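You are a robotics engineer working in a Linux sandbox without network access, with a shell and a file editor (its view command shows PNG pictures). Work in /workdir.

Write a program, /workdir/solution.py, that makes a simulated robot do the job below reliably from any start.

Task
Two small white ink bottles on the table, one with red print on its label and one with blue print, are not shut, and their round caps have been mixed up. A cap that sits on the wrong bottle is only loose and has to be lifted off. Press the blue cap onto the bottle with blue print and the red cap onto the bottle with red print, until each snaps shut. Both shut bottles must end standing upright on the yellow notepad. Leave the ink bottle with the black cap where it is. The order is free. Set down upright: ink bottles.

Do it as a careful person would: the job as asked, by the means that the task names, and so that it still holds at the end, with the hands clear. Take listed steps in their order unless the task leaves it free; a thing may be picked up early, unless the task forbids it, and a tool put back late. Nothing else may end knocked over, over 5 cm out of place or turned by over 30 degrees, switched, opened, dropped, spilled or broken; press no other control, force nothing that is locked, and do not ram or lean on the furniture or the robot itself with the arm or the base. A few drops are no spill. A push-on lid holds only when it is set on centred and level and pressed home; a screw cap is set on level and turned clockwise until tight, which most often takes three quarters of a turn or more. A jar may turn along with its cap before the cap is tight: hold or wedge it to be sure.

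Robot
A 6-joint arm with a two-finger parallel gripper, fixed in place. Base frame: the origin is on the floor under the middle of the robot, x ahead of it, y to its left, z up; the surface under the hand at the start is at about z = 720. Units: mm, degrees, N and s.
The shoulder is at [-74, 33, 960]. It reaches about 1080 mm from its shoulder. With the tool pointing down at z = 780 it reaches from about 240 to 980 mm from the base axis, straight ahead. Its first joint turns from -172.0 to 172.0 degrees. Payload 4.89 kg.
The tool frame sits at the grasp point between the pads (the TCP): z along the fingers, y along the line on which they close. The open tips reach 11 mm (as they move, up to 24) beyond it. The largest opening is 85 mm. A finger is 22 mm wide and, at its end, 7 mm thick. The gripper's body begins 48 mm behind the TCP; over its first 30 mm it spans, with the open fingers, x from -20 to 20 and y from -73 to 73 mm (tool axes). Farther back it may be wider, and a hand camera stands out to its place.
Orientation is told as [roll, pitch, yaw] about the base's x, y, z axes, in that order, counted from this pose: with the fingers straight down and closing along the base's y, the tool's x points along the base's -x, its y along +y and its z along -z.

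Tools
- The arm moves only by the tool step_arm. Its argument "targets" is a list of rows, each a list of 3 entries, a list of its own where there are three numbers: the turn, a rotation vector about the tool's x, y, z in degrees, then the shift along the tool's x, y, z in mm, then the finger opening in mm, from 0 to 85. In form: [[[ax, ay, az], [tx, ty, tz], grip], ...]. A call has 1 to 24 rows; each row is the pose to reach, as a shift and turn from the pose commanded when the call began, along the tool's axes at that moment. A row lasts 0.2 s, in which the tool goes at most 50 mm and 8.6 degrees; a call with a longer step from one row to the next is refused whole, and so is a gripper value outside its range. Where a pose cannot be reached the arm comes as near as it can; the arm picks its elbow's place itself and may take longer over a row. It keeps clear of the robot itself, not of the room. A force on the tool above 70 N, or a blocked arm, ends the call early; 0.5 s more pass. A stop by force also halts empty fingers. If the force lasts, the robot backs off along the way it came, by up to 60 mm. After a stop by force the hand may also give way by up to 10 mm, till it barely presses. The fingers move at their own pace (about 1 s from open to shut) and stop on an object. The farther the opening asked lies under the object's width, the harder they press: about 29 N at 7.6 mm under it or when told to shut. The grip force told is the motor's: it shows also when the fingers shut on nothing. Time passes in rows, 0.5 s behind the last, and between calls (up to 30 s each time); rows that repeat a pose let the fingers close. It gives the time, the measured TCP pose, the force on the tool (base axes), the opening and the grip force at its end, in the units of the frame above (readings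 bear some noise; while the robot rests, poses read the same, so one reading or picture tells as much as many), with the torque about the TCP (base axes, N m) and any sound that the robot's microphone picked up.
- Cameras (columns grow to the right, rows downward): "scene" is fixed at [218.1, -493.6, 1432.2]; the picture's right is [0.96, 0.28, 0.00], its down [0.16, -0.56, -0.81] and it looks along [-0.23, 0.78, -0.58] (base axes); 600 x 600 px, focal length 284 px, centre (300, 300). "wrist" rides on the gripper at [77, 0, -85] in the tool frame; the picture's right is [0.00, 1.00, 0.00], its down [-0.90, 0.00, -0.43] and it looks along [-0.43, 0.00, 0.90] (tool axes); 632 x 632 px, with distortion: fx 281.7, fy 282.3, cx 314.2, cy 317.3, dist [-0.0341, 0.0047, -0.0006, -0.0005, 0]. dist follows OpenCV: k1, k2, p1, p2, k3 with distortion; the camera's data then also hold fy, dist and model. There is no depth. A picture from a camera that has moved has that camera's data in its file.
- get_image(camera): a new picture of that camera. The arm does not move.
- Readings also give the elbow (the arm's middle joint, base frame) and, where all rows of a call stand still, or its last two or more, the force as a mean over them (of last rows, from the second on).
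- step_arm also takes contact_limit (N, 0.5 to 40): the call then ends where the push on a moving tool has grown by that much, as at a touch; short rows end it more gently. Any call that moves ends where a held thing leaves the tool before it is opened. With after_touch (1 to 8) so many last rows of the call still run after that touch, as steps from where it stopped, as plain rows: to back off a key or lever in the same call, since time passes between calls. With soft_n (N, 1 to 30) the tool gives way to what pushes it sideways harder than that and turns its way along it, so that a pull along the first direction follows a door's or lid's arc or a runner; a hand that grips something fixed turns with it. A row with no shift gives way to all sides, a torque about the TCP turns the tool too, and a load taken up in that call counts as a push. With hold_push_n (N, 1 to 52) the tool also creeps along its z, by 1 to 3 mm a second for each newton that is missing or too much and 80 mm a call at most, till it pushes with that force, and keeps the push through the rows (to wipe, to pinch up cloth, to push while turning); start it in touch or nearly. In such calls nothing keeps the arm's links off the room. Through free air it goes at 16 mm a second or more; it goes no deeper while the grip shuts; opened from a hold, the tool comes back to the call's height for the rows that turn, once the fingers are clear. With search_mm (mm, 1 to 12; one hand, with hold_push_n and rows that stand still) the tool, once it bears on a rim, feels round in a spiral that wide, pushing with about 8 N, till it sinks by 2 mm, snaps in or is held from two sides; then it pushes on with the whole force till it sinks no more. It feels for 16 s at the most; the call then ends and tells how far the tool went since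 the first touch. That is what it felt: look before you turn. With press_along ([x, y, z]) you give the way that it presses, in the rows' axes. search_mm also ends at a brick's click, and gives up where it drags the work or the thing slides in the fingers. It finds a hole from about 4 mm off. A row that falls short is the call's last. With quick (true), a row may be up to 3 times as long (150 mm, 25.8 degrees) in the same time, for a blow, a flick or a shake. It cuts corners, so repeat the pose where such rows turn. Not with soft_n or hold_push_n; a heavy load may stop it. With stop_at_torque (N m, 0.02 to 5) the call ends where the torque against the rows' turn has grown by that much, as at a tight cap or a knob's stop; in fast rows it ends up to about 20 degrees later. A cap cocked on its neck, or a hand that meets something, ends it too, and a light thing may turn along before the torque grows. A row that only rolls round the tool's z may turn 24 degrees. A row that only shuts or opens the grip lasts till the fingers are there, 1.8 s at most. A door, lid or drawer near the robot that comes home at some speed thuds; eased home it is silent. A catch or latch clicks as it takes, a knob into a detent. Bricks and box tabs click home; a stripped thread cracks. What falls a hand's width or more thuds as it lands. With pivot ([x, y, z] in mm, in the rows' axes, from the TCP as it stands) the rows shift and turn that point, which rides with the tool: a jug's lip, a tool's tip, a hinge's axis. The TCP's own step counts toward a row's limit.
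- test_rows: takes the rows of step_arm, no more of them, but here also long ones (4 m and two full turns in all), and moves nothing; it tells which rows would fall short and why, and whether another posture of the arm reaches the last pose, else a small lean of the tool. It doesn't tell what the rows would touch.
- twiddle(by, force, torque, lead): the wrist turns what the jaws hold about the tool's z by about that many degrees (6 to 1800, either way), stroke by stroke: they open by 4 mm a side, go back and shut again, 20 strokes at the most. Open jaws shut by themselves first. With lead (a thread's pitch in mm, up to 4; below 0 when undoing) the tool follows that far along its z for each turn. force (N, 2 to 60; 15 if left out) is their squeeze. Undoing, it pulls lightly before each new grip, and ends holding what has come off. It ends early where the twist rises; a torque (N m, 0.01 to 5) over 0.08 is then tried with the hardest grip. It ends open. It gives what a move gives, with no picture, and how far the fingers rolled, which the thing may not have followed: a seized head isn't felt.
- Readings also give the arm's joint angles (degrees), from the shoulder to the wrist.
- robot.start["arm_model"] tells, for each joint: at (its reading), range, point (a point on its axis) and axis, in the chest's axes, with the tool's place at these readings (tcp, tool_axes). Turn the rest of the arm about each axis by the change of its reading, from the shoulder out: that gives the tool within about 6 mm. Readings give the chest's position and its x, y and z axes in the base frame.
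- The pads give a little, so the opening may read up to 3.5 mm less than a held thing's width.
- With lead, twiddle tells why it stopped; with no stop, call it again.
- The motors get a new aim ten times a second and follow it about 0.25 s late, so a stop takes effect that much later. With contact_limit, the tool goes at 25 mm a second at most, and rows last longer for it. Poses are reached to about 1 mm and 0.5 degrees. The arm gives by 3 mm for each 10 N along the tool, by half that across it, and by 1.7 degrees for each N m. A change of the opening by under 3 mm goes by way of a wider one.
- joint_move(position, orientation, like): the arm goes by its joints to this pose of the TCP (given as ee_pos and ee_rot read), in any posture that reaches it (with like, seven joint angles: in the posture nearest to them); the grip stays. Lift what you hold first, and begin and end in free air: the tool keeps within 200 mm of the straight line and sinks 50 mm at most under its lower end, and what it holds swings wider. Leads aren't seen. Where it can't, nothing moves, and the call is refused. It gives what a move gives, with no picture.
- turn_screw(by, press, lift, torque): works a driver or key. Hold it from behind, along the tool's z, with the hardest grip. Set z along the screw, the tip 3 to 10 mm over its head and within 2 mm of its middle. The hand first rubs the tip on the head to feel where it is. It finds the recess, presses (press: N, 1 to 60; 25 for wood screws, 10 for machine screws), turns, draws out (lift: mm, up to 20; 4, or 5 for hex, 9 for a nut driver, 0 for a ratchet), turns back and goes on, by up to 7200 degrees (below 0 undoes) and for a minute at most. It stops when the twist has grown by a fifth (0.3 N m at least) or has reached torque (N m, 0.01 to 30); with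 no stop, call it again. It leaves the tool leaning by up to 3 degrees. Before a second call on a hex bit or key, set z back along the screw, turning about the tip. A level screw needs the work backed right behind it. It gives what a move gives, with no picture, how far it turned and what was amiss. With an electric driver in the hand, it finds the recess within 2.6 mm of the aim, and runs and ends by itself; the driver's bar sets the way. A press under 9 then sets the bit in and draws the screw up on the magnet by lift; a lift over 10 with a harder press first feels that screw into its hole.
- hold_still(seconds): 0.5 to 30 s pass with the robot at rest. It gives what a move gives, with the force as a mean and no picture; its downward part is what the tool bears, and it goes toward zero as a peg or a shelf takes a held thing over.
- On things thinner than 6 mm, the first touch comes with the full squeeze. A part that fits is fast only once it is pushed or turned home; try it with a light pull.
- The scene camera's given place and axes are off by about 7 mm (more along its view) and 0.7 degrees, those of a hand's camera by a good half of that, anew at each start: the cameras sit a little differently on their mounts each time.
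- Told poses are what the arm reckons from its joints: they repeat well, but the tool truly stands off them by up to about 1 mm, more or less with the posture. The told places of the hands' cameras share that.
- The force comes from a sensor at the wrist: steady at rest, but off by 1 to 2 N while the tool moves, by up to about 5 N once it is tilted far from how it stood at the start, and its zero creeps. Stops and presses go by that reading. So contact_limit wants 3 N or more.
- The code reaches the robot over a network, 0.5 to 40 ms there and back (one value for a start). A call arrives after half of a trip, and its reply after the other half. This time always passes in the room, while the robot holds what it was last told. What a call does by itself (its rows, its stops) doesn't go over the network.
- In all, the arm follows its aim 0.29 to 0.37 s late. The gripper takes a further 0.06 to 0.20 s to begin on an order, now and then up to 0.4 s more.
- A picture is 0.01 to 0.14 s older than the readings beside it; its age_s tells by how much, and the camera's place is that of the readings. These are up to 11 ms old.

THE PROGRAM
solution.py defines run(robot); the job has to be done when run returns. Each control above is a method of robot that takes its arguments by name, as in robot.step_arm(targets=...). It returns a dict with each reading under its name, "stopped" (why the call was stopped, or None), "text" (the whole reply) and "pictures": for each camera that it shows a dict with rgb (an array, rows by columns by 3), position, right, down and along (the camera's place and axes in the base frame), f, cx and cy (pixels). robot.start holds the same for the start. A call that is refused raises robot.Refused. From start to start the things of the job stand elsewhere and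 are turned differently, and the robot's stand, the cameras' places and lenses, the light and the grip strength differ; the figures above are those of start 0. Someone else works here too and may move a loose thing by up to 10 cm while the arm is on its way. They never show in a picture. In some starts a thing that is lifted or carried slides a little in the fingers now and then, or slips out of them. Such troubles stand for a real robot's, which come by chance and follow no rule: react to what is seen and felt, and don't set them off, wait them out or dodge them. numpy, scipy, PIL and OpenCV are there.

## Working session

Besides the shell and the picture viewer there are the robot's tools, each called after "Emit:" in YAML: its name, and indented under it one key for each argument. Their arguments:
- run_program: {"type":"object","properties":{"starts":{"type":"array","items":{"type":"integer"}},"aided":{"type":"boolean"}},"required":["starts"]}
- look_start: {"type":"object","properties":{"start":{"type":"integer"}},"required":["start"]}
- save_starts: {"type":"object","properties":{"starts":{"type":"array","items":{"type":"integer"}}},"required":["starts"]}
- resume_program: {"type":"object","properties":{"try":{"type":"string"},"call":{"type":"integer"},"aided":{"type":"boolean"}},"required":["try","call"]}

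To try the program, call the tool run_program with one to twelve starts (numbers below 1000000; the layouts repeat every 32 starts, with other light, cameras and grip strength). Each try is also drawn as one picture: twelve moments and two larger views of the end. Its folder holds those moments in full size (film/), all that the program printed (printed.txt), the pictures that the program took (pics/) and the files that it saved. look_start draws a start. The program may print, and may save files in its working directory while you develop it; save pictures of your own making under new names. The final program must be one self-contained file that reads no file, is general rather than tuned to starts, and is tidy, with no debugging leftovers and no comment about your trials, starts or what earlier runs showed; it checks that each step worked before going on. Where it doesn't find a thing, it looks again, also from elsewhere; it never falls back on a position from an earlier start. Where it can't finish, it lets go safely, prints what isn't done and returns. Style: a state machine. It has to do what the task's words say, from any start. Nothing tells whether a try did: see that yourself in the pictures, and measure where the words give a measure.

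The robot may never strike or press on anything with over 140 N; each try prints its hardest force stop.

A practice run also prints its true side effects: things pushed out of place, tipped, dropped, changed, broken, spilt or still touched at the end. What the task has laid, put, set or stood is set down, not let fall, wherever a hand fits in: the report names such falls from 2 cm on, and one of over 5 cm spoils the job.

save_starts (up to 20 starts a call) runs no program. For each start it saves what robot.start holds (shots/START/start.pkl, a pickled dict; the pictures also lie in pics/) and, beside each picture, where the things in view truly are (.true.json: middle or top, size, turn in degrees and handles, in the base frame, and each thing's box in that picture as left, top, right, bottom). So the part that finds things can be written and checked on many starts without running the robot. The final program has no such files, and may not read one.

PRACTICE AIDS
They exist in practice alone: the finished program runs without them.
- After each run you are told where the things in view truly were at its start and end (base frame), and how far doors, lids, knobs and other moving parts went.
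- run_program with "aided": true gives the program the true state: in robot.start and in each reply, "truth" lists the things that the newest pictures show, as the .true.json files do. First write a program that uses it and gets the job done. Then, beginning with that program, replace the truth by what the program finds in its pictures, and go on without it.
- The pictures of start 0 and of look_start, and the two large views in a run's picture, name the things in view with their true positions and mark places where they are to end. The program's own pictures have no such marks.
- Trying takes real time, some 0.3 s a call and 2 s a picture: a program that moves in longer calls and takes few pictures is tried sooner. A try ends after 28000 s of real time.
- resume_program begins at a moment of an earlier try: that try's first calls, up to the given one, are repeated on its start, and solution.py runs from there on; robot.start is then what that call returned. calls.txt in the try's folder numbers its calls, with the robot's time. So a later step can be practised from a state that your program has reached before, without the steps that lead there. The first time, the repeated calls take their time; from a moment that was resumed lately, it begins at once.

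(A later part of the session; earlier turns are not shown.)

View /tmp/a.png

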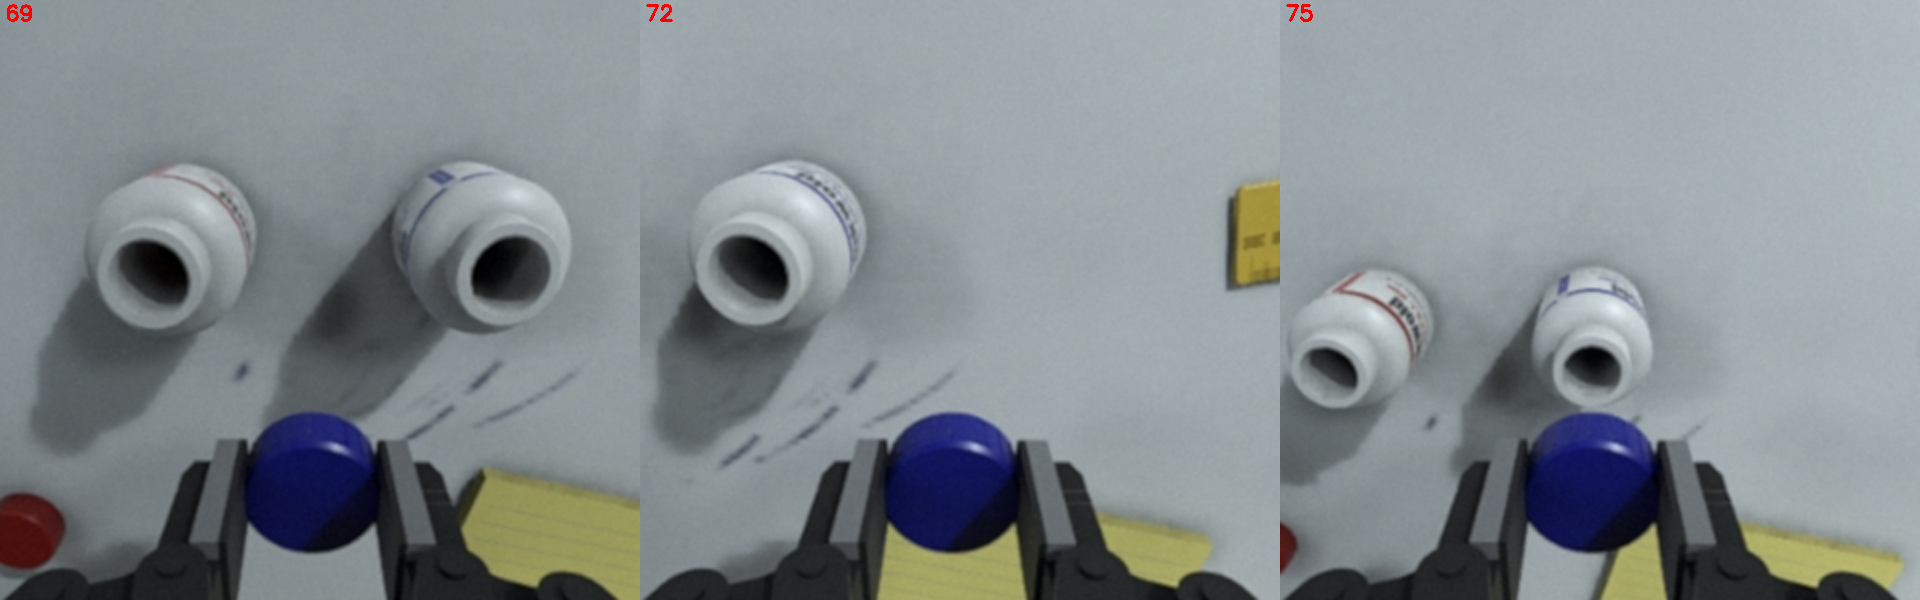

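```bash
cd /workdir && wc -l dev/p*.py && cat dev/p1_vision.py
```

```text
  506 dev/p1_vision.py
  193 dev/p2_arm.py
  725 dev/p3_job.py
 1424 total
"""Shut the red and the blue ink bottle with their own caps and stand both on the notepad.

The job is a state machine (class Job):

    survey -> calibrate -> plan
    plan -> take_cap -> plan                    a cap, off the table or off the wrong bottle
    plan -> set_cap -> press_cap -> plan        the held cap, onto its own bottle
    plan -> park_cap -> plan                    the held cap, where it can't go on as it is
    plan -> push_cap -> plan                    a cap that is on but hasn't snapped
    plan -> take_bottle -> carry_bottle -> plan
    plan -> verify -> end
    any trouble -> recover -> survey, and after too many: give_up -> end

Lengths are in mm, angles in degrees and forces in N, all in the robot's base frame.
"""
import contextlib
import heapq
import itertools
from collections import Counter, namedtuple
from dataclasses import dataclass, field, replace

import cv2
import numpy as np
from scipy import ndimage
from scipy.optimize import least_squares
from scipy.spatial.transform import Rotation

# ---------------------------------------------------------------- the things of the job

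COLOURS = ("blue", "red")
TABLE_Z = 720.0
PAD_THICKNESS = 8.0
PAD_PAGE = (147.0, 189.0)       # the yellow page, without its binding
CAP_RADIUS = 16.0
CAP_HEIGHT = 13.4
BOTTLE_RADIUS = 22.0
RIM_HEIGHT = 56.0               # of an open bottle
CAPPED_HEIGHT = 58.5
BAND_HEIGHT = 34.0              # of the coloured band round the label

# Round shapes, as rings (radius, height over the middle of the top face).
CAP_RINGS = ((CAP_RADIUS, -CAP_HEIGHT), (CAP_RADIUS, -1.2), (CAP_RADIUS - 1.2, 0.0))
MOUTH_RINGS = ((10.0, 0.0),)

UP = np.array([0.0, 0.0, 1.0])
FINGER_HALF_WIDTH = 11.0


def tip_length(opening):
    """How far the fingertips reach beyond the TCP at this opening."""
    return float(np.interp(opening, (0, 32, 44, 60, 85), (24.0, 23.5, 21.9, 18.9, 10.7)))


def heading(angle):
    """The level unit vector(s) at this angle from the base's x."""
    angle = np.radians(angle)
    return np.stack([np.cos(angle), np.sin(angle), np.zeros_like(angle)], -1)


def bearing(vector):
    return float(np.degrees(np.arctan2(vector[1], vector[0])))


def gap(a, b):
    """The level distance between two points."""
    return float(np.hypot(a[0] - b[0], a[1] - b[1]))


def at_height(point, z):
    return np.array([point[0], point[1], z])


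def turn(vector):
    return Rotation.from_rotvec(vector, degrees=True).as_matrix()


def axes_along(axis):
    """Some right-handed axes whose z is this unit vector."""
    across = np.cross(axis, np.eye(3)[np.argmin(np.abs(axis))])
    across /= np.linalg.norm(across)
    return np.column_stack([np.cross(across, axis), across, axis])


@dataclass
class Thing:
    """A loose cap, a capped bottle or an open bottle."""
    top: np.ndarray             # middle of the cap's closed face, or of the open mouth
    cap: str = None             # the cap's colour; None for an open bottle
    is_bottle: bool = False
    label: str = None           # the colour of a bottle's print, once it has been read
    axis: np.ndarray = field(default_factory=UP.copy)       # points out of the cap's closed face

    @property
    def middle(self):
        return self.top - self.axis * CAP_HEIGHT / 2

    @property
    def lean(self):
        """0 for an upright cap, 90 for one on its side, 180 for one upside down."""
        return float(np.degrees(np.arccos(np.clip(self.axis[2], -1, 1))))

    @property
    def is_level(self):
        return abs(self.axis[2]) > 0.995

    @property
    def height(self):
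        """Of `top`, over what the thing stands or lies on."""
        if self.is_bottle:
            return CAPPED_HEIGHT if self.cap else RIM_HEIGHT
        return CAP_RADIUS * np.hypot(*self.axis[:2]) + CAP_HEIGHT * max(self.axis[2], 0.0)

    def turned_over(self):
        return replace(self, top=self.top - self.axis * CAP_HEIGHT, axis=-self.axis)


@dataclass
class Pad:
    middle: np.ndarray
    half_size: np.ndarray
    axes: np.ndarray            # rows: the level directions of its two sides
    whole: bool                 # whether all four of its edges showed
    share: float                # how much of its area showed

    def margin(self, point):
        """How far a point lies inside the page's edge (below 0: outside)."""
        local = (np.asarray(point)[..., :2] - self.middle[:2]) @ self.axes.T
        return np.min(self.half_size - np.abs(local), axis=-1)


# ---------------------------------------------------------------- pictures

class View:
    """A picture with the geometry that links it to the room.

    `mount` is the camera's true place against its told one (shift, then rotation vector, in the
    camera's axes). It is shared between views, so that calibrating it improves them all.
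    `hand` is (position, axes, opening, holding) for a camera that looks past the fingers.
    """

    def __init__(self, picture, mount, hand=None):
        self.rgb = self._balanced(picture["rgb"])
        self.mount, self.hand = mount, hand
        left, _, right = np.linalg.svd(
            np.column_stack([picture["right"], picture["down"], picture["along"]]))
        self.told_axes, self.told_eye = left @ right, np.array(picture["position"], float)
        self.focal = np.array([picture["f"], picture.get("fy", picture["f"])])
        self.centre = np.array([picture["cx"], picture["cy"]])
        self.distortion = np.array(picture.get("dist", np.zeros(5)), float)

    @staticmethod
    def _balanced(rgb):
        """Scale the colours so that the white table reads about (1, 1, 1)."""
        rgb = rgb.astype(np.float32)
        pixels = cv2.blur(rgb, (5, 5))[::4, ::4].reshape(-1, 3)
        pixels = pixels[pixels.min(1) > 0.68 * pixels.max(1)]
        light = pixels.sum(1)
        white = np.median(pixels[light >= np.percentile(light, 70)], axis=0)
        return rgb / np.maximum(white, 1.0)

    @property
    def eye(self):
        return self.told_eye + self.told_axes @ self.mount[:3]

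    def _in_camera(self, points, mount):
        return ((points - self.told_eye) @ self.told_axes - mount[:3]) @ turn(mount[3:])

    def project(self, points, mount=None):
        local = self._in_camera(points, self.mount if mount is None else mount)
        depth = np.maximum(local[..., 2], 1.0)
        x, y = np.clip(local[..., 0] / depth, -2, 2), np.clip(local[..., 1] / depth, -2, 2)
        k1, k2, p1, p2, k3 = self.distortion
        r2 = x * x + y * y
        radial = 1 + r2 * (k1 + r2 * (k2 + r2 * k3))
        return self.centre + self.focal * np.stack(
            [x * radial + 2 * p1 * x * y + p2 * (r2 + 2 * x * x),
             y * radial + 2 * p2 * x * y + p1 * (r2 + 2 * y * y)], -1)

    def unproject(self, pixel, z):
        """The point at height z that shows at this pixel, or None above the horizon."""
        plain = ((np.asarray(pixel, float) - self.centre) / self.focal).reshape(1, 1, 2)
        x, y = cv2.undistortPoints(plain, np.eye(3), self.distortion)[0, 0]
        ray = self.told_axes @ turn(self.mount[3:]) @ np.array([x, y, 1.0])
        return self.eye + ray * (z - self.eye[2]) / ray[2] if ray[2] < -0.05 else None

    def at_level(self, point, z):
        """The point at height z that lies in line with this one."""
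        return self.eye + (point - self.eye) * (z - self.eye[2]) / (point[2] - self.eye[2])

    def sees(self, points):
        """Which points lie inside the picture and aren't hidden by the hand."""
        pixels = self.project(points)
        size = np.array(self.rgb.shape[1::-1])
        seen = np.all((pixels > 3) & (pixels < size - 4), axis=-1)
        if self.hand is None:
            return seen
        position, axes, opening, holding = self.hand
        eye, ray = (self.eye - position) @ axes, (points - self.eye) @ axes
        share = (eye[0] - FINGER_HALF_WIDTH) / np.maximum(-ray[..., 0], 1e-6)
        y, z = eye[1] + share * ray[..., 1], eye[2] + share * ray[..., 2]
        past_tips = z > tip_length(opening) + (14 if holding else 5)
        between_fingers = (np.abs(y) < 0.42 * opening) & (z > -36) & (not holding)
        return seen & (past_tips | between_fingers)

    def colours_at(self, pixels):
        pixels = pixels.astype(np.float32)
        return cv2.remap(self.rgb, pixels[..., 0], pixels[..., 1], cv2.INTER_LINEAR,
                         borderMode=cv2.BORDER_REPLICATE)

    def plan(self, z, middle, reach, cell):
        """The level plane at z as seen from straight above: points, colours, visibility."""
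        steps = np.arange(-reach, reach + cell, cell)
        x, y = np.meshgrid(middle[0] + steps, middle[1] + steps)
        points = np.stack([x, y, np.full_like(x, z)], -1)
        return points, self.colours_at(self.project(points)), self.sees(points)


def tint(rgb, colour):
    """How red, blue, yellow or black each pixel is: about 0 for white, up to 1."""
    red, green, blue = rgb[..., 0], rgb[..., 1], rgb[..., 2]
    if colour == "red":
        return (red - np.maximum(green, blue)) / (red + 0.08)
    if colour == "blue":
        return (blue - np.maximum(red, green)) / (blue + 0.08)
    if colour == "yellow":
        return (green - blue - np.maximum(red - 1.12 * green, 0) * 2) / (green + 0.08)
    return 0.85 - rgb.max(-1) / 0.9


# ---------------------------------------------------------------- fitting round things

NORMALS = heading(np.arange(0, 360, 6.0))[:, :2]
RING = heading(np.arange(0, 360, 2.0))
# Mixes of red, green and blue in which a cap is darker than the table, even than its shadows.
MIXES = {"red": (-0.3, 0.6, 0.4), "blue": (0.4, 0.6, -0.3)}
CHANNELS = {"red": 0, "blue": 2}


class Outline:
    """The edge of a cap (or, with no cap, of an open mouth), traced near where it is expected."""

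    def __init__(self, view, cap, top, search, axes=np.eye(3)):
        self.view = view
        rings, mix = CAP_RINGS if cap else MOUTH_RINGS, MIXES.get(cap, (0.33, 0.34, 0.33))
        surface = np.vstack([RING * radius + UP * height for radius, height in rings])
        pixels = view.project(top + surface @ axes.T)
        extreme = np.argmax(pixels @ NORMALS.T, axis=0)
        self.surface = surface[extreme]
        steps = np.arange(-search - 2, search + 2.01, 0.25)
        lines = pixels[extreme, None] + steps[:, None] * NORMALS[:, None]
        sideways = NORMALS[:, None, ::-1] * [-1, 1]
        light = sum(view.colours_at(lines + k * sideways) @ mix for k in (-1, 0, 1)) / 3
        slope = 4 * ndimage.gaussian_filter1d(light, 2.5, axis=1, order=1)
        rows, peak = np.arange(len(NORMALS)), np.argmax(slope[:, 8:-8], axis=1) + 8
        before, best, after = (slope[rows, peak + k] for k in (-1, 0, 1))
        shift = 0.5 * (before - after) / np.minimum(before - 2 * best + after, -1e-9)
        found = steps[peak] + 0.25 * np.clip(shift, -1, 1)
        self.edge = pixels[extreme] + found[:, None] * NORMALS
        self.weight = np.clip((best - 0.02) / 0.08, 0, 1) * (best >= np.maximum(before, after))

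    def distances(self, top, axes=np.eye(3), mount=None):
        """From the traced edge out to the outline of the shape placed like this, in pixels."""
        pixels = self.view.project(top + self.surface @ axes.T, mount)
        return np.sum((pixels - self.edge) * NORMALS, axis=1)

    def errors(self, top, axes=np.eye(3), mount=None):
        """The distances for a least-squares fit, with faint and stray edges counting little."""
        distances = self.distances(top, axes, mount)
        return self.weight * distances / (1 + (distances / 0.4) ** 2) ** 0.25

    def support(self, top, axes=np.eye(3), play=0.9):
        """The share of the outline along which the picture has a matching edge."""
        return float(np.mean((self.weight > 0.15) & (np.abs(self.distances(top, axes)) < play)))


def solve(errors, guess):
    """The values near the guess that make the listed errors smallest."""
    change = least_squares(lambda step: np.concatenate(errors(guess + step)),
                           np.zeros(len(guess)), ftol=1e-4, max_nfev=30).x
    return guess + change


def fit_round(views, guess, height_play, searches, may_lean=False):
    """Fit a cap or mouth to pictures of it: (the thing, its least support in any of them)."""
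    first_axes = axes_along(guess.axis)

    def placed(values):
        return values[:3], first_axes @ turn([*values[3:], 0]) if may_lean else first_axes

    values = np.append(guess.top, [0.0, 0.0] * may_lean)
    for search in searches:
        top, axes = placed(values)
        outlines = [Outline(view, guess.cap, top, search, axes) for view in views]
        values = solve(lambda trial: [outline.errors(*placed(trial)) for outline in outlines]
                       + [[(trial[2] - guess.top[2]) / height_play], trial[3:] / 60], values)
    top, axes = placed(values)
    play = 0.9 if guess.cap and not may_lean else 1.5
    return (replace(guess, top=top, axis=axes[:, 2]),
            min(outline.support(top, axes, play) for outline in outlines))


def fit_tumbled(views, guess, search):
    """Like fit_round, for a cap that may lie any way."""
    sides = heading(np.arange(0, 360, 30.0))
    fits = [fit_round(views, replace(guess, top=guess.middle + axis * CAP_HEIGHT / 2, axis=axis),
                      20.0, (search, search / 2, 2.0, 1.5), may_lean=True)
            for axis in (guess.axis, *sides[:6], *(0.5 * sides[::3] + 0.866 * UP))]
    return max(fits, key=lambda fit: fit[1])


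def right_way_round(view, cap):
    """The cap with its axis out of its closed face: the open one is darker inside than its rim."""
    if cap.axis @ (view.eye - cap.middle) < 0:
        cap = cap.turned_over()
    ring = RING[None, ::5] @ axes_along(cap.axis).T
    inside, rim = (view.colours_at(view.project(cap.top + radius * ring))[0, :, CHANNELS[cap.cap]]
                   for radius in (10.5, 14.4))
    facing = cap.axis @ (view.eye - cap.top) / np.linalg.norm(view.eye - cap.top)
    if facing < 0.5:
        return cap if cap.axis[2] >= 0 else cap.turned_over()
    return cap.turned_over() if np.median(inside / np.maximum(rim, 0.02)) < 0.8 else cap


def screened(eye, point, things):
    """Whether a bottle stands in the way of a look at the cap round this point."""
    edge = point + CAP_RADIUS * RING[::15]
    for thing, below in itertools.product(things, (0, 14, 30)):
        z = thing.top[2] - below
        if thing.is_bottle and z > point[2]:
            passing = eye + (edge - eye) * (z - eye[2]) / (point[2] - eye[2])
            if np.min(np.hypot(*(passing - thing.top)[:, :2].T)) < CAP_RADIUS + 6 * (below > 0):
                return True
    return False


# ---------------------------------------------------------------- finding things

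def read_label(view, foot):
    """The colour of the band round a bottle that stands here, or None where it doesn't show."""
    toward = heading(bearing(view.eye - foot) + np.linspace(-60, 60, 25))
    points = foot + BOTTLE_RADIUS * toward[:, None] + (BAND_HEIGHT + np.arange(-8, 9))[:, None] * UP
    sight = view.eye - points.mean(axis=1)
    facing = np.sum(sight * toward, axis=1) > 0.12 * np.linalg.norm(sight, axis=1)
    usable = facing & view.sees(points).all(axis=1)
    if usable.sum() < 8:
        return None
    rgb = view.colours_at(view.project(points[usable]))
    over_green = (rgb[..., ::2] - rgb[..., 1:2]) / (rgb.mean(-1, keepdims=True) + 0.1)
    below = np.minimum.accumulate(over_green, axis=1)
    above = np.minimum.accumulate(over_green[:, ::-1], axis=1)[:, ::-1]
    red, blue = np.median(np.max(over_green - np.maximum(below, above), axis=1), axis=0)
    if max(red, blue) < max(0.08, 2.5 * min(red, blue)):
        return None
    return "red" if red > blue else "blue"


def in_plain_view(view, top, radius):
    drop = view.eye[2] - top[2]
    return (gap(view.eye, top) < 1.5 * drop and np.linalg.norm(view.eye - top) < 620
            and view.sees(top + radius * RING[::15]).all())


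def find_caps(view, colour, tumbled=False):
    """Caps of this colour, lying loose or on a bottle; their size tells which.

    Only level ones are looked for, unless they may have `tumbled`.
    """
    mask = (tint(cv2.GaussianBlur(view.rgb, (0, 0), 1.0), colour) > 0.4).astype(np.uint8)
    mask = cv2.morphologyEx(mask, cv2.MORPH_CLOSE, np.ones((3, 3), np.uint8))
    depth = cv2.distanceTransform(ndimage.binary_fill_holes(mask).astype(np.uint8), cv2.DIST_L2, 5)
    blobs, count = ndimage.label(depth > 3)
    found = []
    for blob in range(1, count + 1):
        thickness = depth * (blobs == blob)
        row, column = ndimage.center_of_mass(thickness > 0.7 * thickness.max())
        fits = []
        for is_bottle, height in ((False, CAP_HEIGHT), (True, CAPPED_HEIGHT)):
            middle = view.unproject((column, row), TABLE_Z + height - CAP_HEIGHT / 2)
            if middle is None or not in_plain_view(view, middle, CAP_RADIUS):
                continue
            distance = np.linalg.norm(middle - view.eye)
            radius = CAP_RADIUS * view.focal[0] / distance
            if not (0.3 if tumbled else 0.6) * radius < thickness.max() < 1.7 * radius:
                continue
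            guess = Thing(middle + UP * CAP_HEIGHT / 2, colour, is_bottle)
            search = max(3.0, 0.25 * radius)
            cap, support = (fit_tumbled([view], guess, search) if tumbled
                            else fit_round([view], guess, 30.0, (search, 2.0, 1.5)))
            off_level = abs(cap.top[2] - TABLE_Z - cap.height - PAD_THICKNESS / 2)
            if support > 0.75 and off_level < 10 + 0.03 * distance:
                fits.append((off_level, cap))
        if fits:
            found.append(min(fits, key=lambda fit: fit[0])[1])
    return found


def find_mouths(view):
    """Open bottles, by the dark round mouth in its evenly white rim."""
    level, radius = TABLE_Z + RIM_HEIGHT, MOUTH_RINGS[0][0]
    reach = min(480.0, 1.5 * (view.eye[2] - level))
    points, rgb, seen = view.plan(level, view.eye, reach, 1.25)
    light = cv2.GaussianBlur(np.log(rgb.mean(-1) + 0.15), (0, 0), 1.0)
    slope_y, slope_x = np.gradient(light)
    score = np.zeros_like(light)
    for dx, dy in NORMALS[::3]:
        outward = np.clip((slope_x * dx + slope_y * dy) / 0.05, -1, 1)
        score += ndimage.shift(outward, np.round(np.array([-dy, -dx]) * radius / 1.25), order=0)
    score *= seen / len(NORMALS[::3])
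    found = []
    for row, column in np.argwhere((score > 0.85) & (score == ndimage.maximum_filter(score, 15))):
        guess = points[row, column]
        if not in_plain_view(view, guess, radius + 3) or any(gap(guess, f.top) < 20 for f in found):
            continue
        bottle, support = fit_round([view], Thing(guess, None, True), 1.0, (3.0, 1.5))
        rim, inside = (view.colours_at(view.project(bottle.top + size * RING[None, ::3]))[0]
                       for size in (radius + 2, radius / 2))
        hue = max(np.median(tint(part, colour)) for part in (rim, inside) for colour in COLOURS)
        dim, bright = np.percentile(rim.mean(1), (5, 90))
        if (support > 0.6 and hue < 0.3 and dim > max(0.3, 0.65 * bright)
                and inside.mean() < 0.7 * rim.mean()):
            found.append(bottle)
    return found


def find_things(view, level_of, colours, fallen):
    """The bottles and the caps of these colours in plain view.

    The caps of the `fallen` colours may lie any way.
    """
    things = []
    for colour in colours:
        caps = find_caps(view, colour)
        if colour in fallen and not caps:
            caps = find_caps(view, colour, tumbled=True)
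        things += [cap if cap.is_bottle else right_way_round(view, cap) for cap in caps]
    things += find_mouths(view)
    things += [cap for cap in find_caps(view, "black")
               if cap.is_bottle and all(gap(cap.top, other.top) > 35 for other in things)]
    for thing in things:
        thing.top = view.at_level(thing.top, level_of(thing))
        if thing.is_bottle and thing.cap != "black":
            thing.label = read_label(view, thing.top - UP * thing.height)
    return things


def calibrate(mount, tracks):
    """Fit the camera's mount, in place, to things that were each seen from several poses.

    `tracks` is a list of (thing, the height of its top, the views that show it).
    Returns the mean support of the fitted outlines.
    """
    tops = np.array([thing.top for thing, _, _ in tracks])
    heights = np.array([height for _, height, _ in tracks])
    for search in (9.0, 4.0, 2.0, 1.5):
        outlines = [[Outline(view, thing.cap, top, search) for view in views]
                    for (thing, _, views), top in zip(tracks, tops)]

        def errors(values):
            trial, places = values[:6], values[6:].reshape(-1, 3)
            priors = [trial[:3] / 6, trial[3:] / 0.6, places[:, 2] - heights]
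            return [outline.errors(place, mount=trial) for place, traced in zip(places, outlines)
                    for outline in traced] + priors

        values = solve(errors, np.concatenate([mount, tops.ravel()]))
        mount[:], tops = values[:6], values[6:].reshape(-1, 3)
    return float(np.mean([outline.support(top) for top, traced in zip(tops, outlines)
                          for outline in traced]))


def find_pad(view, middle, reach):
    """What shows of the yellow page, or None."""
    cell = 2.0
    points, rgb, seen = view.plan(TABLE_Z + PAD_THICKNESS, middle, reach, cell)
    rgb = cv2.GaussianBlur(rgb, (0, 0), 1.0)
    mask = ((tint(rgb, "yellow") > 0.32) & (rgb[..., 1] > 0.3) & seen).astype(np.uint8)
    for operation in (cv2.MORPH_CLOSE, cv2.MORPH_OPEN):
        mask = cv2.morphologyEx(mask, operation, np.ones((5, 5), np.uint8))
    labels, count = ndimage.label(mask)
    thickness = cell * cv2.distanceTransform(mask, cv2.DIST_L2, 5)
    parts = [points[labels == label][:, :2].astype(np.float32) for label in range(1, count + 1)]
    pads = []
    for label, page in enumerate(parts, 1):
        if thickness[labels == label].max() < 22:
            continue
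        for part in parts[:label - 1] + parts[label:]:
            joined = np.vstack([page, part])
            if np.all(np.sort(cv2.minAreaRect(joined)[1]) < np.add(PAD_PAGE, 6)):
                page = joined
        centre, size, angle = cv2.minAreaRect(page)
        area = len(page) * cell ** 2 / np.prod(PAD_PAGE)
        if 0.15 < area < 1.5 and max(size) < 1.45 * PAD_PAGE[1]:
            whole = np.all(np.abs(np.sort(size) - PAD_PAGE) < 10) and area > 0.5
            pads.append(Pad(at_height(centre, TABLE_Z + PAD_THICKNESS), np.array(size) / 2,
                            heading(np.array([angle, angle + 90.0]))[:, :2], bool(whole), area))
    return max(pads, key=lambda pad: (pad.whole, pad.share), default=None)


def find_clutter(view, middle, reach):
    """Points on the table round a place, and for each how far the table is seen to be bare."""
    cell = 3.0
    points, rgb, seen = view.plan(TABLE_Z, middle, reach, cell)
    rgb = cv2.medianBlur(rgb, 3)
    light = np.log(rgb.mean(-1) + 0.05)
    edges = np.hypot(*np.gradient(cv2.GaussianBlur(light, (0, 0), 1.0))) > 0.05
    bare = seen & ~edges & (rgb.min(-1) > 0.82 * rgb.max(-1)) & (light > -0.6)
    return points, cell * ndimage.distance_transform_edt(np.pad(bare, 1))[1:-1, 1:-1]
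```

```bash
cd /workdir && cat dev/p2_arm.py && cat dev/build.sh
```

```text
# ---------------------------------------------------------------- the arm

class Trouble(Exception):
    """A step didn't go as planned; the state machine looks again and carries on from there."""


class OutOfReach(Trouble):
    """The arm can't take the pose that a step needs."""


class Pose(namedtuple("Pose", "position yaw tilt")):
    """A TCP pose. The fingers lean out toward `yaw` by `tilt` and close across that direction."""

    @property
    def axes(self):
        return tool_axes([0.0, -self.tilt, self.yaw])

    def shifted(self, shift):
        return self._replace(position=self.position + shift)


def tool_axes(roll_pitch_yaw):
    return Rotation.from_euler("xyz", roll_pitch_yaw, degrees=True).as_matrix() * [-1, 1, -1]


def pose_with(local, point, yaw, tilt):
    """The pose that brings a point given in the tool's axes to a point in the room."""
    return Pose(point - tool_axes([0.0, -tilt, yaw]) @ local, yaw, tilt)


class Arm:
    """Straight moves to absolute poses, and the arm's reach."""

    WRIST_BACK, WRIST_SIDE, WRIST_LINK = 242.0, 133.0, 100.0
    STRETCH = (230.0, 806.0)        # shoulder to wrist, inside the elbow's range
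    ROWS, SETTLING_ROWS, ROW_TURN = 22, 2, 8.0

    def __init__(self, robot):
        self.robot, self.reading = robot, robot.start
        self.shoulder = np.add(robot.start["chest position"], robot.start["arm_model"]["point"][0])
        self.opening = float(min(robot.start["grip_width"], 85.0))
        # Rows count from the commanded pose, which is never told: this is the estimate of it.
        self.aim = Pose(self.position, self.reading["ee_rot"][2], self.tilt)
        self.aim_axes = self.axes

    @property
    def position(self):
        return np.array(self.reading["ee_pos"])

    @property
    def axes(self):
        return tool_axes(self.reading["ee_rot"])

    @property
    def tilt(self):
        return -self.reading["ee_rot"][1]

    @property
    def width(self):
        return self.reading["grip_width"]

    def outward(self, point):
        return bearing(point - self.shoulder)

    def reaches(self, pose, spare=8.0):
        along = pose.axes[:, 2]
        wrist = pose.position - self.WRIST_BACK * along - self.shoulder
        swing = bearing(wrist) - np.degrees(np.arcsin(
            self.WRIST_SIDE / max(np.hypot(wrist[0], wrist[1]), self.WRIST_SIDE)))
        across = heading(swing + 90.0)
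        link = np.cross(along, across)
        wrist = wrist - self.WRIST_SIDE * across - self.WRIST_LINK * link / np.linalg.norm(link)
        return (self.STRETCH[0] < np.linalg.norm(wrist) < self.STRETCH[1] - spare
                and abs(swing) < 165 and abs(swing - pose.yaw) < 160)

    def move(self, goal, pace=45.0, contact=None, trust=1.0):
        """Go straight to a pose at `pace` mm a row. Returns whether a contact ended the move.

        `trust` is how far the pose measured at the end replaces the estimate of the commanded one.
        """
        while True:
            start = self.aim
            way, spin, lean = (b - a for a, b in zip(start, goal))
            turns = abs(spin) + abs(lean) > 1e-6
            count = max(1, int(np.ceil(max(np.linalg.norm(way) / pace,
                                           np.hypot(spin, lean) / self.ROW_TURN))))
            rows = []
            for row in range(1, min(count, self.ROWS) + 1):
                pose = Pose(*(a + d * row / count for a, d in zip(start, (way, spin, lean))))
                change = self.aim_axes.T @ pose.axes if turns else np.eye(3)
                rows.append([Rotation.from_matrix(change).as_rotvec(degrees=True).tolist(),
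                             (self.aim_axes.T @ (pose.position - start.position)).tolist(),
                             self.opening])
            if contact is None:
                rows += rows[-1:] * self.SETTLING_ROWS
            options = {} if contact is None else {"contact_limit": contact}
            self.reading = self.robot.step_arm(targets=rows, **options)
            stopped = self.reading["stopped"]
            if stopped and contact is not None and "as much as was asked" in stopped:
                share = (self.position - start.position) @ way / (way @ way)
                self.aim = start.shifted(way * np.clip(share, 0, 1))
                return True
            if stopped:
                self.take_measured()
                raise Trouble(f"a move was stopped ({stopped})")
            if turns:
                self.aim_axes = self.axes
            self.aim = pose.shifted(trust * (self.position - pose.position))
            if count <= self.ROWS:
                return False

    def take_measured(self):
        yaw = self.aim.yaw + (self.reading["ee_rot"][2] - self.aim.yaw + 180) % 360 - 180
        self.aim, self.aim_axes = Pose(self.position, yaw, self.tilt), self.axes

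    def lift(self, rise, **options):
        return self.move(self.aim.shifted(rise * UP), **options)

    def fingers(self, opening):
        self.opening = float(opening)
        self.reading = self.robot.step_arm(targets=[[[0, 0, 0], [0, 0, 0], self.opening]] * 2)

    def settle(self):
        self.reading = self.robot.hold_still(seconds=0.6)

    def heard_snap(self):
        return any(line.startswith("heard") and ("snap" in line or "click" in line)
                   for line in self.reading["text"].splitlines())


# ---------------------------------------------------------------- keeping clear

CAMERA = np.array([77.0, 0.0, -85.0])
CLEAR_Z = TABLE_Z + PAD_THICKNESS + CAPPED_HEIGHT + 12      # over every bottle


def hand_balls(opening):
    """The hand as balls in the tool's axes: (centres, radii)."""
    tip, half = tip_length(opening), opening / 2
    balls = [(*CAMERA, 34.0), (0, 0, -85, 40.0), (0, 0, -150, 50.0)]
    for side in (-1, 1):
        balls += [(x, side * (half + 5), tip - 6, 6.0) for x in (-6, 6)]
        balls += [(0, side * (half + 7), tip - 20, 13.0), (0, side * (half + 12), tip - 40, 17.0),
                  (0, side * (half / 2 + 34), -38, 18.0), (0, side * 55, -64, 20.0)]
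    balls = np.array(balls)
    return balls[:, :3], balls[:, 3]


def hand_clearance(pose, opening, things):
    """The least distance between the hand and any of the things."""
    centres, radii = hand_balls(opening)
    centres = pose.position + centres @ pose.axes.T
    least = np.inf
    for thing in things:
        radius = BOTTLE_RADIUS if thing.is_bottle else CAP_RADIUS
        beside = np.hypot(*(centres - thing.top)[:, :2].T) - radius
        above = centres[:, 2] - thing.top[2]
        least = min(least, np.min(np.hypot(np.maximum(beside, 0), np.maximum(above, 0)) - radii))
    return least


def hovering(pose, opening):
    """The pose, raised as far as it takes for the hand to pass over every bottle."""
    centres, radii = hand_balls(opening)
    lowest = np.min(pose.position[2] + centres @ pose.axes[2] - radii)
    return pose.shifted(UP * max(0.0, CLEAR_Z - lowest))


def route(start, goal, discs):
    """The corners of the shortest level way round discs [(middle, radius)], or None."""
    discs = [(middle[:2], min(radius, gap(middle, start) - 1, gap(middle, goal) - 1))
             for middle, radius in discs]
    nodes = [start[:2], goal[:2]] + [middle + 1.08 * radius * direction
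                                     for middle, radius in discs for direction in NORMALS[::5]]

    def free(a, b):
        way = b - a
        return all(gap(middle, a + way * np.clip((middle - a) @ way / (way @ way + 1e-9), 0, 1))
                   >= radius for middle, radius in discs)

    queue, reached = [(0.0, [0])], set()
    while queue:
        length, path = heapq.heappop(queue)
        if path[-1] == 1:
            return [nodes[index] for index in path[1:]]
        if path[-1] not in reached:
            reached.add(path[-1])
            for index, node in enumerate(nodes):
                if index not in reached and free(nodes[path[-1]], node):
                    heapq.heappush(queue, (length + gap(nodes[path[-1]], node) + 5, path + [index]))
    return None
#!/bin/bash
cd /workdir; cat dev/p1_vision.py dev/p2_arm.py dev/p3_job.py > dev/full.py
if [ "$1" = final ]; then cp dev/full.py solution.py; else cat dev/full.py dev/hook.py $1 > solution.py; fi
python3 -m py_compile solution.py
```

```bash
cd /workdir && sed -n 1,380p dev/p3_job.py
```

```text
# ---------------------------------------------------------------- the job

CAP_OPENING = 52.0              # finger opening round a cap
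TILTS = np.arange(0.0, 49.0, 6.0)       # leaning the fingers outward lengthens the reach
TURN_TILTS = (-50.0, 36.0)      # the hand swings between these to turn a cap over
CARRY_HEIGHT = 18.5             # of a carried bottle's foot: just over the pad and the flat things
SURVEY_Z = 1020.0
TOUCH, PRESS, HARD_PRESS = 3.0, 17.0, 38.0
NECK_PLAY = 0.55                # how far off centre a cap still drops over the neck
NECK_DEPTH = RIM_HEIGHT + CAP_HEIGHT - CAPPED_HEIGHT

# What counts against a place on the pad, as (distances, costs): its distance from the shoulder,
# from the page's edge and from another thing.
REACH_COST = ((0, 860, 1000, 1055, 1255), (0, 25, 170, 390, 9000))
EDGE_COST = ((28, 34, 55), (55, 17, 0))
CROWDING_COST = ((0, 64, 76), (9000, 80, 0))

# Ways to look at a place: the camera's distance back and up, and the hand's swing round it.
PAD_LOOKS = ((90, 330, 0), (130, 380, 0), (90, 330, 30), (90, 330, -30))
LABEL_LOOKS = ((130, 150, 0), (130, 150, 50))
THING_LOOKS = ((130, 180, 0), (150, 260, 0), (130, 180, 45), (130, 180, -45), (20, 220, 0))
SEARCH_LOOKS = ((20, 260, 0), (140, 200, 45), (140, 200, -45))


@dataclass
class Held:
    """What the fingers hold: always by the cap."""
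    colour: str
    top: np.ndarray             # middle of the cap's top, in the tool's axes
    grasp_tilt: float           # the hand's tilt when it grasped
    level_tilt: float           # the hand's tilt at which the cap is level now
    origin: np.ndarray          # where the cap's top was when it was grasped
    width: float                # the fingers' opening on it
    tries_left: int             # at setting it on its bottle, before it is laid down again
    with_bottle: bool = False


Sight = namedtuple("Sight", "view things pad")


def grip_pose(cap_middle, yaw, tilt, tip_gap):
    """The pose in which the shut fingertips end `tip_gap` over a level cap's lower edge."""
    ahead = min(6.0, tilt / 4)
    height = tip_gap + FINGER_HALF_WIDTH * abs(np.sin(np.radians(tilt))) - CAP_HEIGHT / 2
    return pose_with(UP * tip_length(2 * CAP_RADIUS),
                     cap_middle + ahead * heading(yaw) + height * UP, yaw, tilt)


def turning_poses(cap_middle, yaw, tilts, on_side):
    """The poses in which to take a cap and to put it down a quarter turn on, tips off the table."""
    heights = np.array([CAP_RADIUS, CAP_HEIGHT / 2])[::1 if on_side else -1]
    sines, cosines = np.sin(np.radians(tilts)), np.cos(np.radians(tilts))
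    x, beyond = np.linalg.solve(np.column_stack([-sines, cosines]),
                                heights - 2.0 - FINGER_HALF_WIDTH * np.abs(sines))
    local = np.array([x, 0.0, tip_length(2 * CAP_RADIUS) - beyond])
    return [pose_with(local, cap_middle + (height - heights[0]) * UP, yaw, tilt)
            for height, tilt in zip(heights, tilts)]


def uncapped(bottle):
    return Thing(bottle.top + (RIM_HEIGHT - CAPPED_HEIGHT) * UP, None, True, bottle.label)


class Job:
    """The state machine. Each state is a method that returns the name of the next one."""

    def __init__(self, robot):
        self.robot, self.arm = robot, Arm(robot)
        self.mount, self.calibrated = np.zeros(6), False
        self.things, self.pad, self.held = [], None, None
        self.shut = set()       # colours whose cap has snapped or has borne its bottle
        self.fallen = {}        # for each cap that may have tumbled: about where it should lie
        self.colour = None      # the colour being worked on
        self.centre = None      # where to begin looking
        self.spot = None        # where the carried bottle is to stand
        self.vain_surveys = 0
        self.visits = Counter()

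    def run(self):
        state = "survey"
        while state != "end":
            self.visits[state] += 1
            if self.visits[state] > 60 or self.visits["recover"] > 16:
                state = "give_up"
            try:
                state = getattr(self, state)()
            except Exception as trouble:    # whatever it was, the hand is made safe first
                print(f"{state}: {trouble}")
                state = "end" if state == "give_up" else "recover"

    # ------------------------------------------------------------ what is known

    def bottle(self, colour):
        return next((thing for thing in self.things if thing.label == colour), None)

    def cap(self, colour):
        return next((thing for thing in self.things if thing.cap == colour), None)

    def others(self, *these):
        return [thing for thing in self.things if all(thing is not this for this in these)]

    def unheld_colours(self):
        return [colour for colour in COLOURS if not (self.held and self.held.colour == colour)]

    def things_known(self):
        return all(map(self.bottle, COLOURS)) and all(map(self.cap, self.unheld_colours()))

    def all_known(self):
        return self.pad is not None and self.things_known()

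    def on_pad(self, thing):
        return bool(self.pad and thing.is_level and self.pad.margin(thing.top) > BOTTLE_RADIUS)

    def level_of(self, thing):
        """The height of a thing's top when it rests where it is."""
        raised = self.pad is not None and self.pad.margin(thing.top) > 0
        return TABLE_Z + thing.height + PAD_THICKNESS * raised

    def unfinished(self):
        problems = []
        for colour in COLOURS:
            bottle = self.bottle(colour)
            if colour not in self.shut:
                problems.append(f"the {colour} bottle isn't shut")
            if bottle is None or not self.on_pad(bottle):
                problems.append(f"the {colour} bottle isn't seen to stand on the notepad")
        return problems

    def believable(self, seen):
        """Whether to take a sighting for true: other things can pass for a tumbled cap."""
        if seen.is_level:
            return True
        if seen.is_bottle:
            return bool(seen.label) or any(old.label and gap(old.top, seen.top) < 20
                                           for old in self.things)
        known = self.cap(seen.cap)
        if known:
            return gap(seen.top, known.top) < 130
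        return gap(seen.top, self.fallen[seen.cap]) < 400

    def note(self, seen):
        """Enter a sighting, in place of whatever it shows to be out of date."""
        if seen.is_bottle and seen.cap in self.shut:
            seen.label = seen.label or seen.cap
        for old in list(self.things):
            if gap(old.top, seen.top) < 15 and old.is_bottle and seen.is_bottle:
                seen.label = seen.label or old.label
            if (gap(old.top, seen.top) < 25 or (seen.cap and old.cap == seen.cap)
                    or (seen.label and old.label == seen.label)):
                self.things = self.others(old)
        self.things.append(seen)

    # ------------------------------------------------------------ looking

    def picture(self):
        self.arm.settle()
        picture = self.robot.get_image(camera="wrist")["pictures"]["wrist"]
        hand = (self.arm.position, self.arm.axes, self.arm.width, self.held is not None)
        return View(picture, self.mount, hand)

    def look(self, pose):
        """Take a picture from a pose and enter what it shows."""
        self.travel(pose)
        view = self.picture()
        pad = find_pad(view, view.eye, 2.2 * (view.eye[2] - TABLE_Z))
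        if pad and pad.whole:
            self.pad = pad
        things = find_things(view, self.level_of, self.unheld_colours(), self.fallen)
        things = list(filter(self.believable, things))
        for thing in things:
            self.note(thing)
        return Sight(view, things, pad)

    def travel(self, goal):
        """Go to a pose over the bottles, rising first where the hand is among them."""
        self.rise()
        self.arm.move(hovering(goal, self.arm.opening), pace=25 if self.held else 45)

    def rise(self):
        raised = hovering(self.arm.aim, self.arm.opening)
        if raised.position[2] > self.arm.aim.position[2] + 1:
            self.arm.move(raised, pace=10)

    def clear_view(self):
        """Spread empty fingers, so that the camera sees between them."""
        if not self.held:
            self.rise()
            self.arm.opening = 85.0

    def viewpoint(self, target, back, up, swing=0.0, side=0.0, tilts=(0.0, 10.0, 20.0, 30.0)):
        """A pose whose camera is `back` short of a target, or as little farther as reach needs."""
        yaw, choices = self.arm.outward(target) + swing, []
        for extra, tilt in itertools.product(range(0, 260, 15), tilts):
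            eye = target - (back + extra) * heading(yaw) + side * heading(yaw + 90.0) + up * UP
            pose = hovering(pose_with(CAMERA, eye, yaw, tilt), self.arm.opening)
            if self.arm.reaches(pose):
                rise = pose.position[2] + pose.axes[2] @ CAMERA - target[2]
                past_fingers = np.degrees(np.arctan2(back + extra + 20, rise)) - tilt - 28
                if past_fingers < 0:
                    return pose
                choices.append((past_fingers, pose))
        if not choices:
            raise OutOfReach("found no place to look from")
        return min(choices, key=lambda choice: choice[0])[1]

    def sweep(self):
        """Poses from which to search the table, nearest to the last sign of the job first."""
        middle = self.arm.outward(self.centre) + 8 * self.vain_surveys
        for swing in (0, -24, 24, -48, 48):
            for distance, tilt in ((570, 0.0), (740, 12.0)):
                yaw = middle + swing
                place = self.arm.shoulder + (distance - 50 * self.vain_surveys) * heading(yaw)
                pose = Pose(at_height(place, SURVEY_Z), yaw, tilt)
                if self.arm.reaches(pose):
                    yield pose

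    def look_closer(self, hints, taken):
        """Read unread labels and look round the places in `hints`, till all things are known."""
        while not self.things_known():
            unread = [thing.top for thing in self.things
                      if thing.is_bottle and not thing.label and thing.cap != "black"
                      and not all(map(self.bottle, COLOURS))]
            due = [(way, place) for way, place in [*itertools.product(LABEL_LOOKS, unread),
                                                   *itertools.product(SEARCH_LOOKS, hints)]
                   if not any(way == old_way and gap(place, old) < 20 for old_way, old in taken)]
            if not due:
                return
            way, place = due[0]
            taken.append(due[0])
            with contextlib.suppress(OutOfReach):
                self.look(self.viewpoint(place, *way))

    def look_at_pad(self, guess):
        """Measure the pad from close by; it is None afterwards if it didn't show whole."""
        for way in PAD_LOOKS:
            pad = self.look(self.viewpoint(guess, *way)).pad
            if pad is None:
                break
            if pad.whole:
                return
            guess = pad.middle
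        self.pad = None

    def approach(self, thing):
        """Look at a thing from a slant that shows its label. Returns it as it is seen now."""
        def same(other):
            return (other.cap == thing.cap and other.is_bottle == thing.is_bottle
                    and gap(other.top, thing.top) < 130
                    and (other.label == thing.label or thing.label is None))

        for way in THING_LOOKS:
            matches = list(filter(same, self.look(self.viewpoint(thing.top, *way)).things))
            if matches:
                return min(matches, key=lambda other: gap(other.top, thing.top))
        self.things = self.others(thing)
        raise Trouble("a thing isn't where it was seen")

    def measure(self, thing, yaw, tilt):
        """Triangulate a thing from two sides, with the hand turned as it will be for the work."""
        views, swing = [], yaw - self.arm.outward(thing.top)
        up, back, _ = 135 * heading(max(15.0, tilt))
        for side in (-50, 50):
            self.travel(self.viewpoint(thing.top, back, up, swing, side, (tilt,)))
            views.append(self.picture())
        self.refine(thing, views, 7.0)
        return views

    def refine(self, thing, views, search):
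        """Fit a thing's place, in place, to close pictures of it."""
        level = replace(thing, top=thing.middle + UP * CAP_HEIGHT / 2, axis=UP)
        fitted, support = fit_round(views, level, 20.0, (search, 2.5, 1.5, 1.5))
        if thing.cap in self.fallen and support < 0.85:
            tumbled, its_support = fit_tumbled(views, thing, search)
            if its_support > support + 0.1:
                fitted, support = tumbled, its_support
        if support < 0.6:
            raise Trouble("a thing has moved")
        if not thing.is_bottle:
            fitted = right_way_round(views[-1], fitted)
        thing.top, thing.axis = fitted.top, fitted.axis

    def see_held(self, view):
        """Update where the held cap sits in the fingers. Returns whether it showed well enough.

        A twist between the pads can be told only where no bottle's neck is behind the cap's edge.
        """
        position, axes = view.hand[:2]
        before = np.append(self.held.top, self.held.grasp_tilt)

        def placed(values):
            return position + axes @ values[:3], axes @ tool_axes([0.0, -values[3], 0.0]).T

        def fit(values, twist_play):
            for search in (9.0, 4.0, 2.0, 1.5):
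                top, cap_axes = placed(values)
                outline = Outline(view, self.held.colour, top, search, cap_axes)
                outline.weight *= np.abs(NORMALS[:, 1]) > 0.5
                values = solve(lambda trial: [outline.errors(*placed(trial)),
                                              (trial - before) / [30, 3, 30, twist_play]], values)
            return values, outline.support(*placed(values))

        values, support = fit(before, 30.0)
        if self.held.with_bottle or abs(values[3] - before[3]) < 4.0:
            values, support = fit(np.append(values[:3], before[3]), 0.01)
        if support > 0.45:
            self.held.top, self.held.level_tilt = values[:3], values[3]
        return support > 0.45

    # ------------------------------------------------------------ handling

    def stance(self, cap, tilts, avoid):
        """The (yaw, tilt) in which the hand takes a cap squarely and with most room."""
        choices, spare = [], 0.0 if self.held else 8.0
        for tilt, swing in itertools.product(tilts, range(-90, 91, 15 if cap.is_level else 5)):
            pose = grip_pose(cap.middle, self.arm.outward(cap.top) + swing, tilt, 1.0)
            if all(self.arm.reaches(pose.shifted(rise * UP), spare) for rise in (0, 70)):
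                room = min(hand_clearance(pose, CAP_OPENING, avoid), 15.0)
                askew = abs(np.sin(2 * np.arcsin(np.clip(cap.axis @ pose.axes[:, 1], -1, 1))))
                choices.append((room - 10 * askew - 0.02 * abs(swing) - 0.2 * tilt, pose.yaw, tilt))
        if not choices:
            raise OutOfReach("out of reach")
        return max(choices)[1:]

    def line_up(self, thing, least_tilt=0.0):
        """Measure a thing; returns the pose in which to take it by its cap."""
        tilts = [tilt for tilt in TILTS if tilt >= least_tilt]
        yaw, tilt = self.stance(thing, tilts, self.others(thing))
        self.arm.opening = CAP_OPENING
        self.measure(thing, yaw, tilt)
        if not thing.is_level:
            yaw, tilt = self.stance(thing, tilts, self.others(thing))
        return grip_pose(thing.middle, yaw, tilt, 0.8 if thing.is_bottle else 1.8)

    def grasp(self, thing, pose):
        """Take hold of a thing by its cap, in this pose."""
        self.travel(pose)
        if self.arm.move(pose, pace=4, contact=5.0, trust=0.5):
            raise Trouble("the fingers met something on the way down")
        view, cap_axes = self.picture(), axes_along(thing.axis)
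        outline = Outline(view, thing.cap, thing.top, 3.0, cap_axes)
        if (outline.support(thing.top, cap_axes, play=2.5) < 0.5 and thing.is_level
                and not screened(view.eye, thing.top, self.others(thing))):
            raise Trouble("the cap isn't between the fingers")
        self.arm.fingers(0)
        least = 2 * CAP_RADIUS if thing.is_level else CAP_HEIGHT
        if not least - 3.5 < self.arm.width < 2 * CAP_RADIUS + 3.5:
            raise Trouble("the fingers didn't close on the cap")
        top = thing.middle + UP * CAP_HEIGHT / 2
        self.held = Held(thing.cap, (top - self.arm.position) @ self.arm.axes, self.arm.tilt,
                         self.arm.tilt, top, self.arm.width, 2 if thing.lean < 6 else 0)
        self.things = self.others(thing)
        self.fallen.pop(thing.cap, None)

    def lift_off(self, bottle):
        """Lift the cap grasped on a bottle, and see whether the bottle comes along."""
        self.held.with_bottle = True
        self.shift_held_to(self.held.origin + CARRY_HEIGHT * UP, pace=3)
        view = self.picture()
        self.see_held(view)
        came = read_label(view, self.held_top() - CAPPED_HEIGHT * UP)
        stayed = read_label(view, self.held.origin - CAPPED_HEIGHT * UP)
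        if came or (bottle.cap in self.shut and not stayed):
            if bottle.label != bottle.cap:
                raise Trouble("the wrong cap is fast on a bottle")
            self.shut.add(bottle.cap)
        else:
            self.held.with_bottle = False
            self.note(uncapped(bottle))

    def held_top(self):
        return self.arm.position + self.arm.axes @ self.held.top

    def shift_held_to(self, top, **options):
        """Bring the held cap's top to a point without turning the hand."""
        return self.arm.move(
            self.arm.aim._replace(position=top - self.arm.axes @ self.held.top), **options)

    def lower(self, depth):
```

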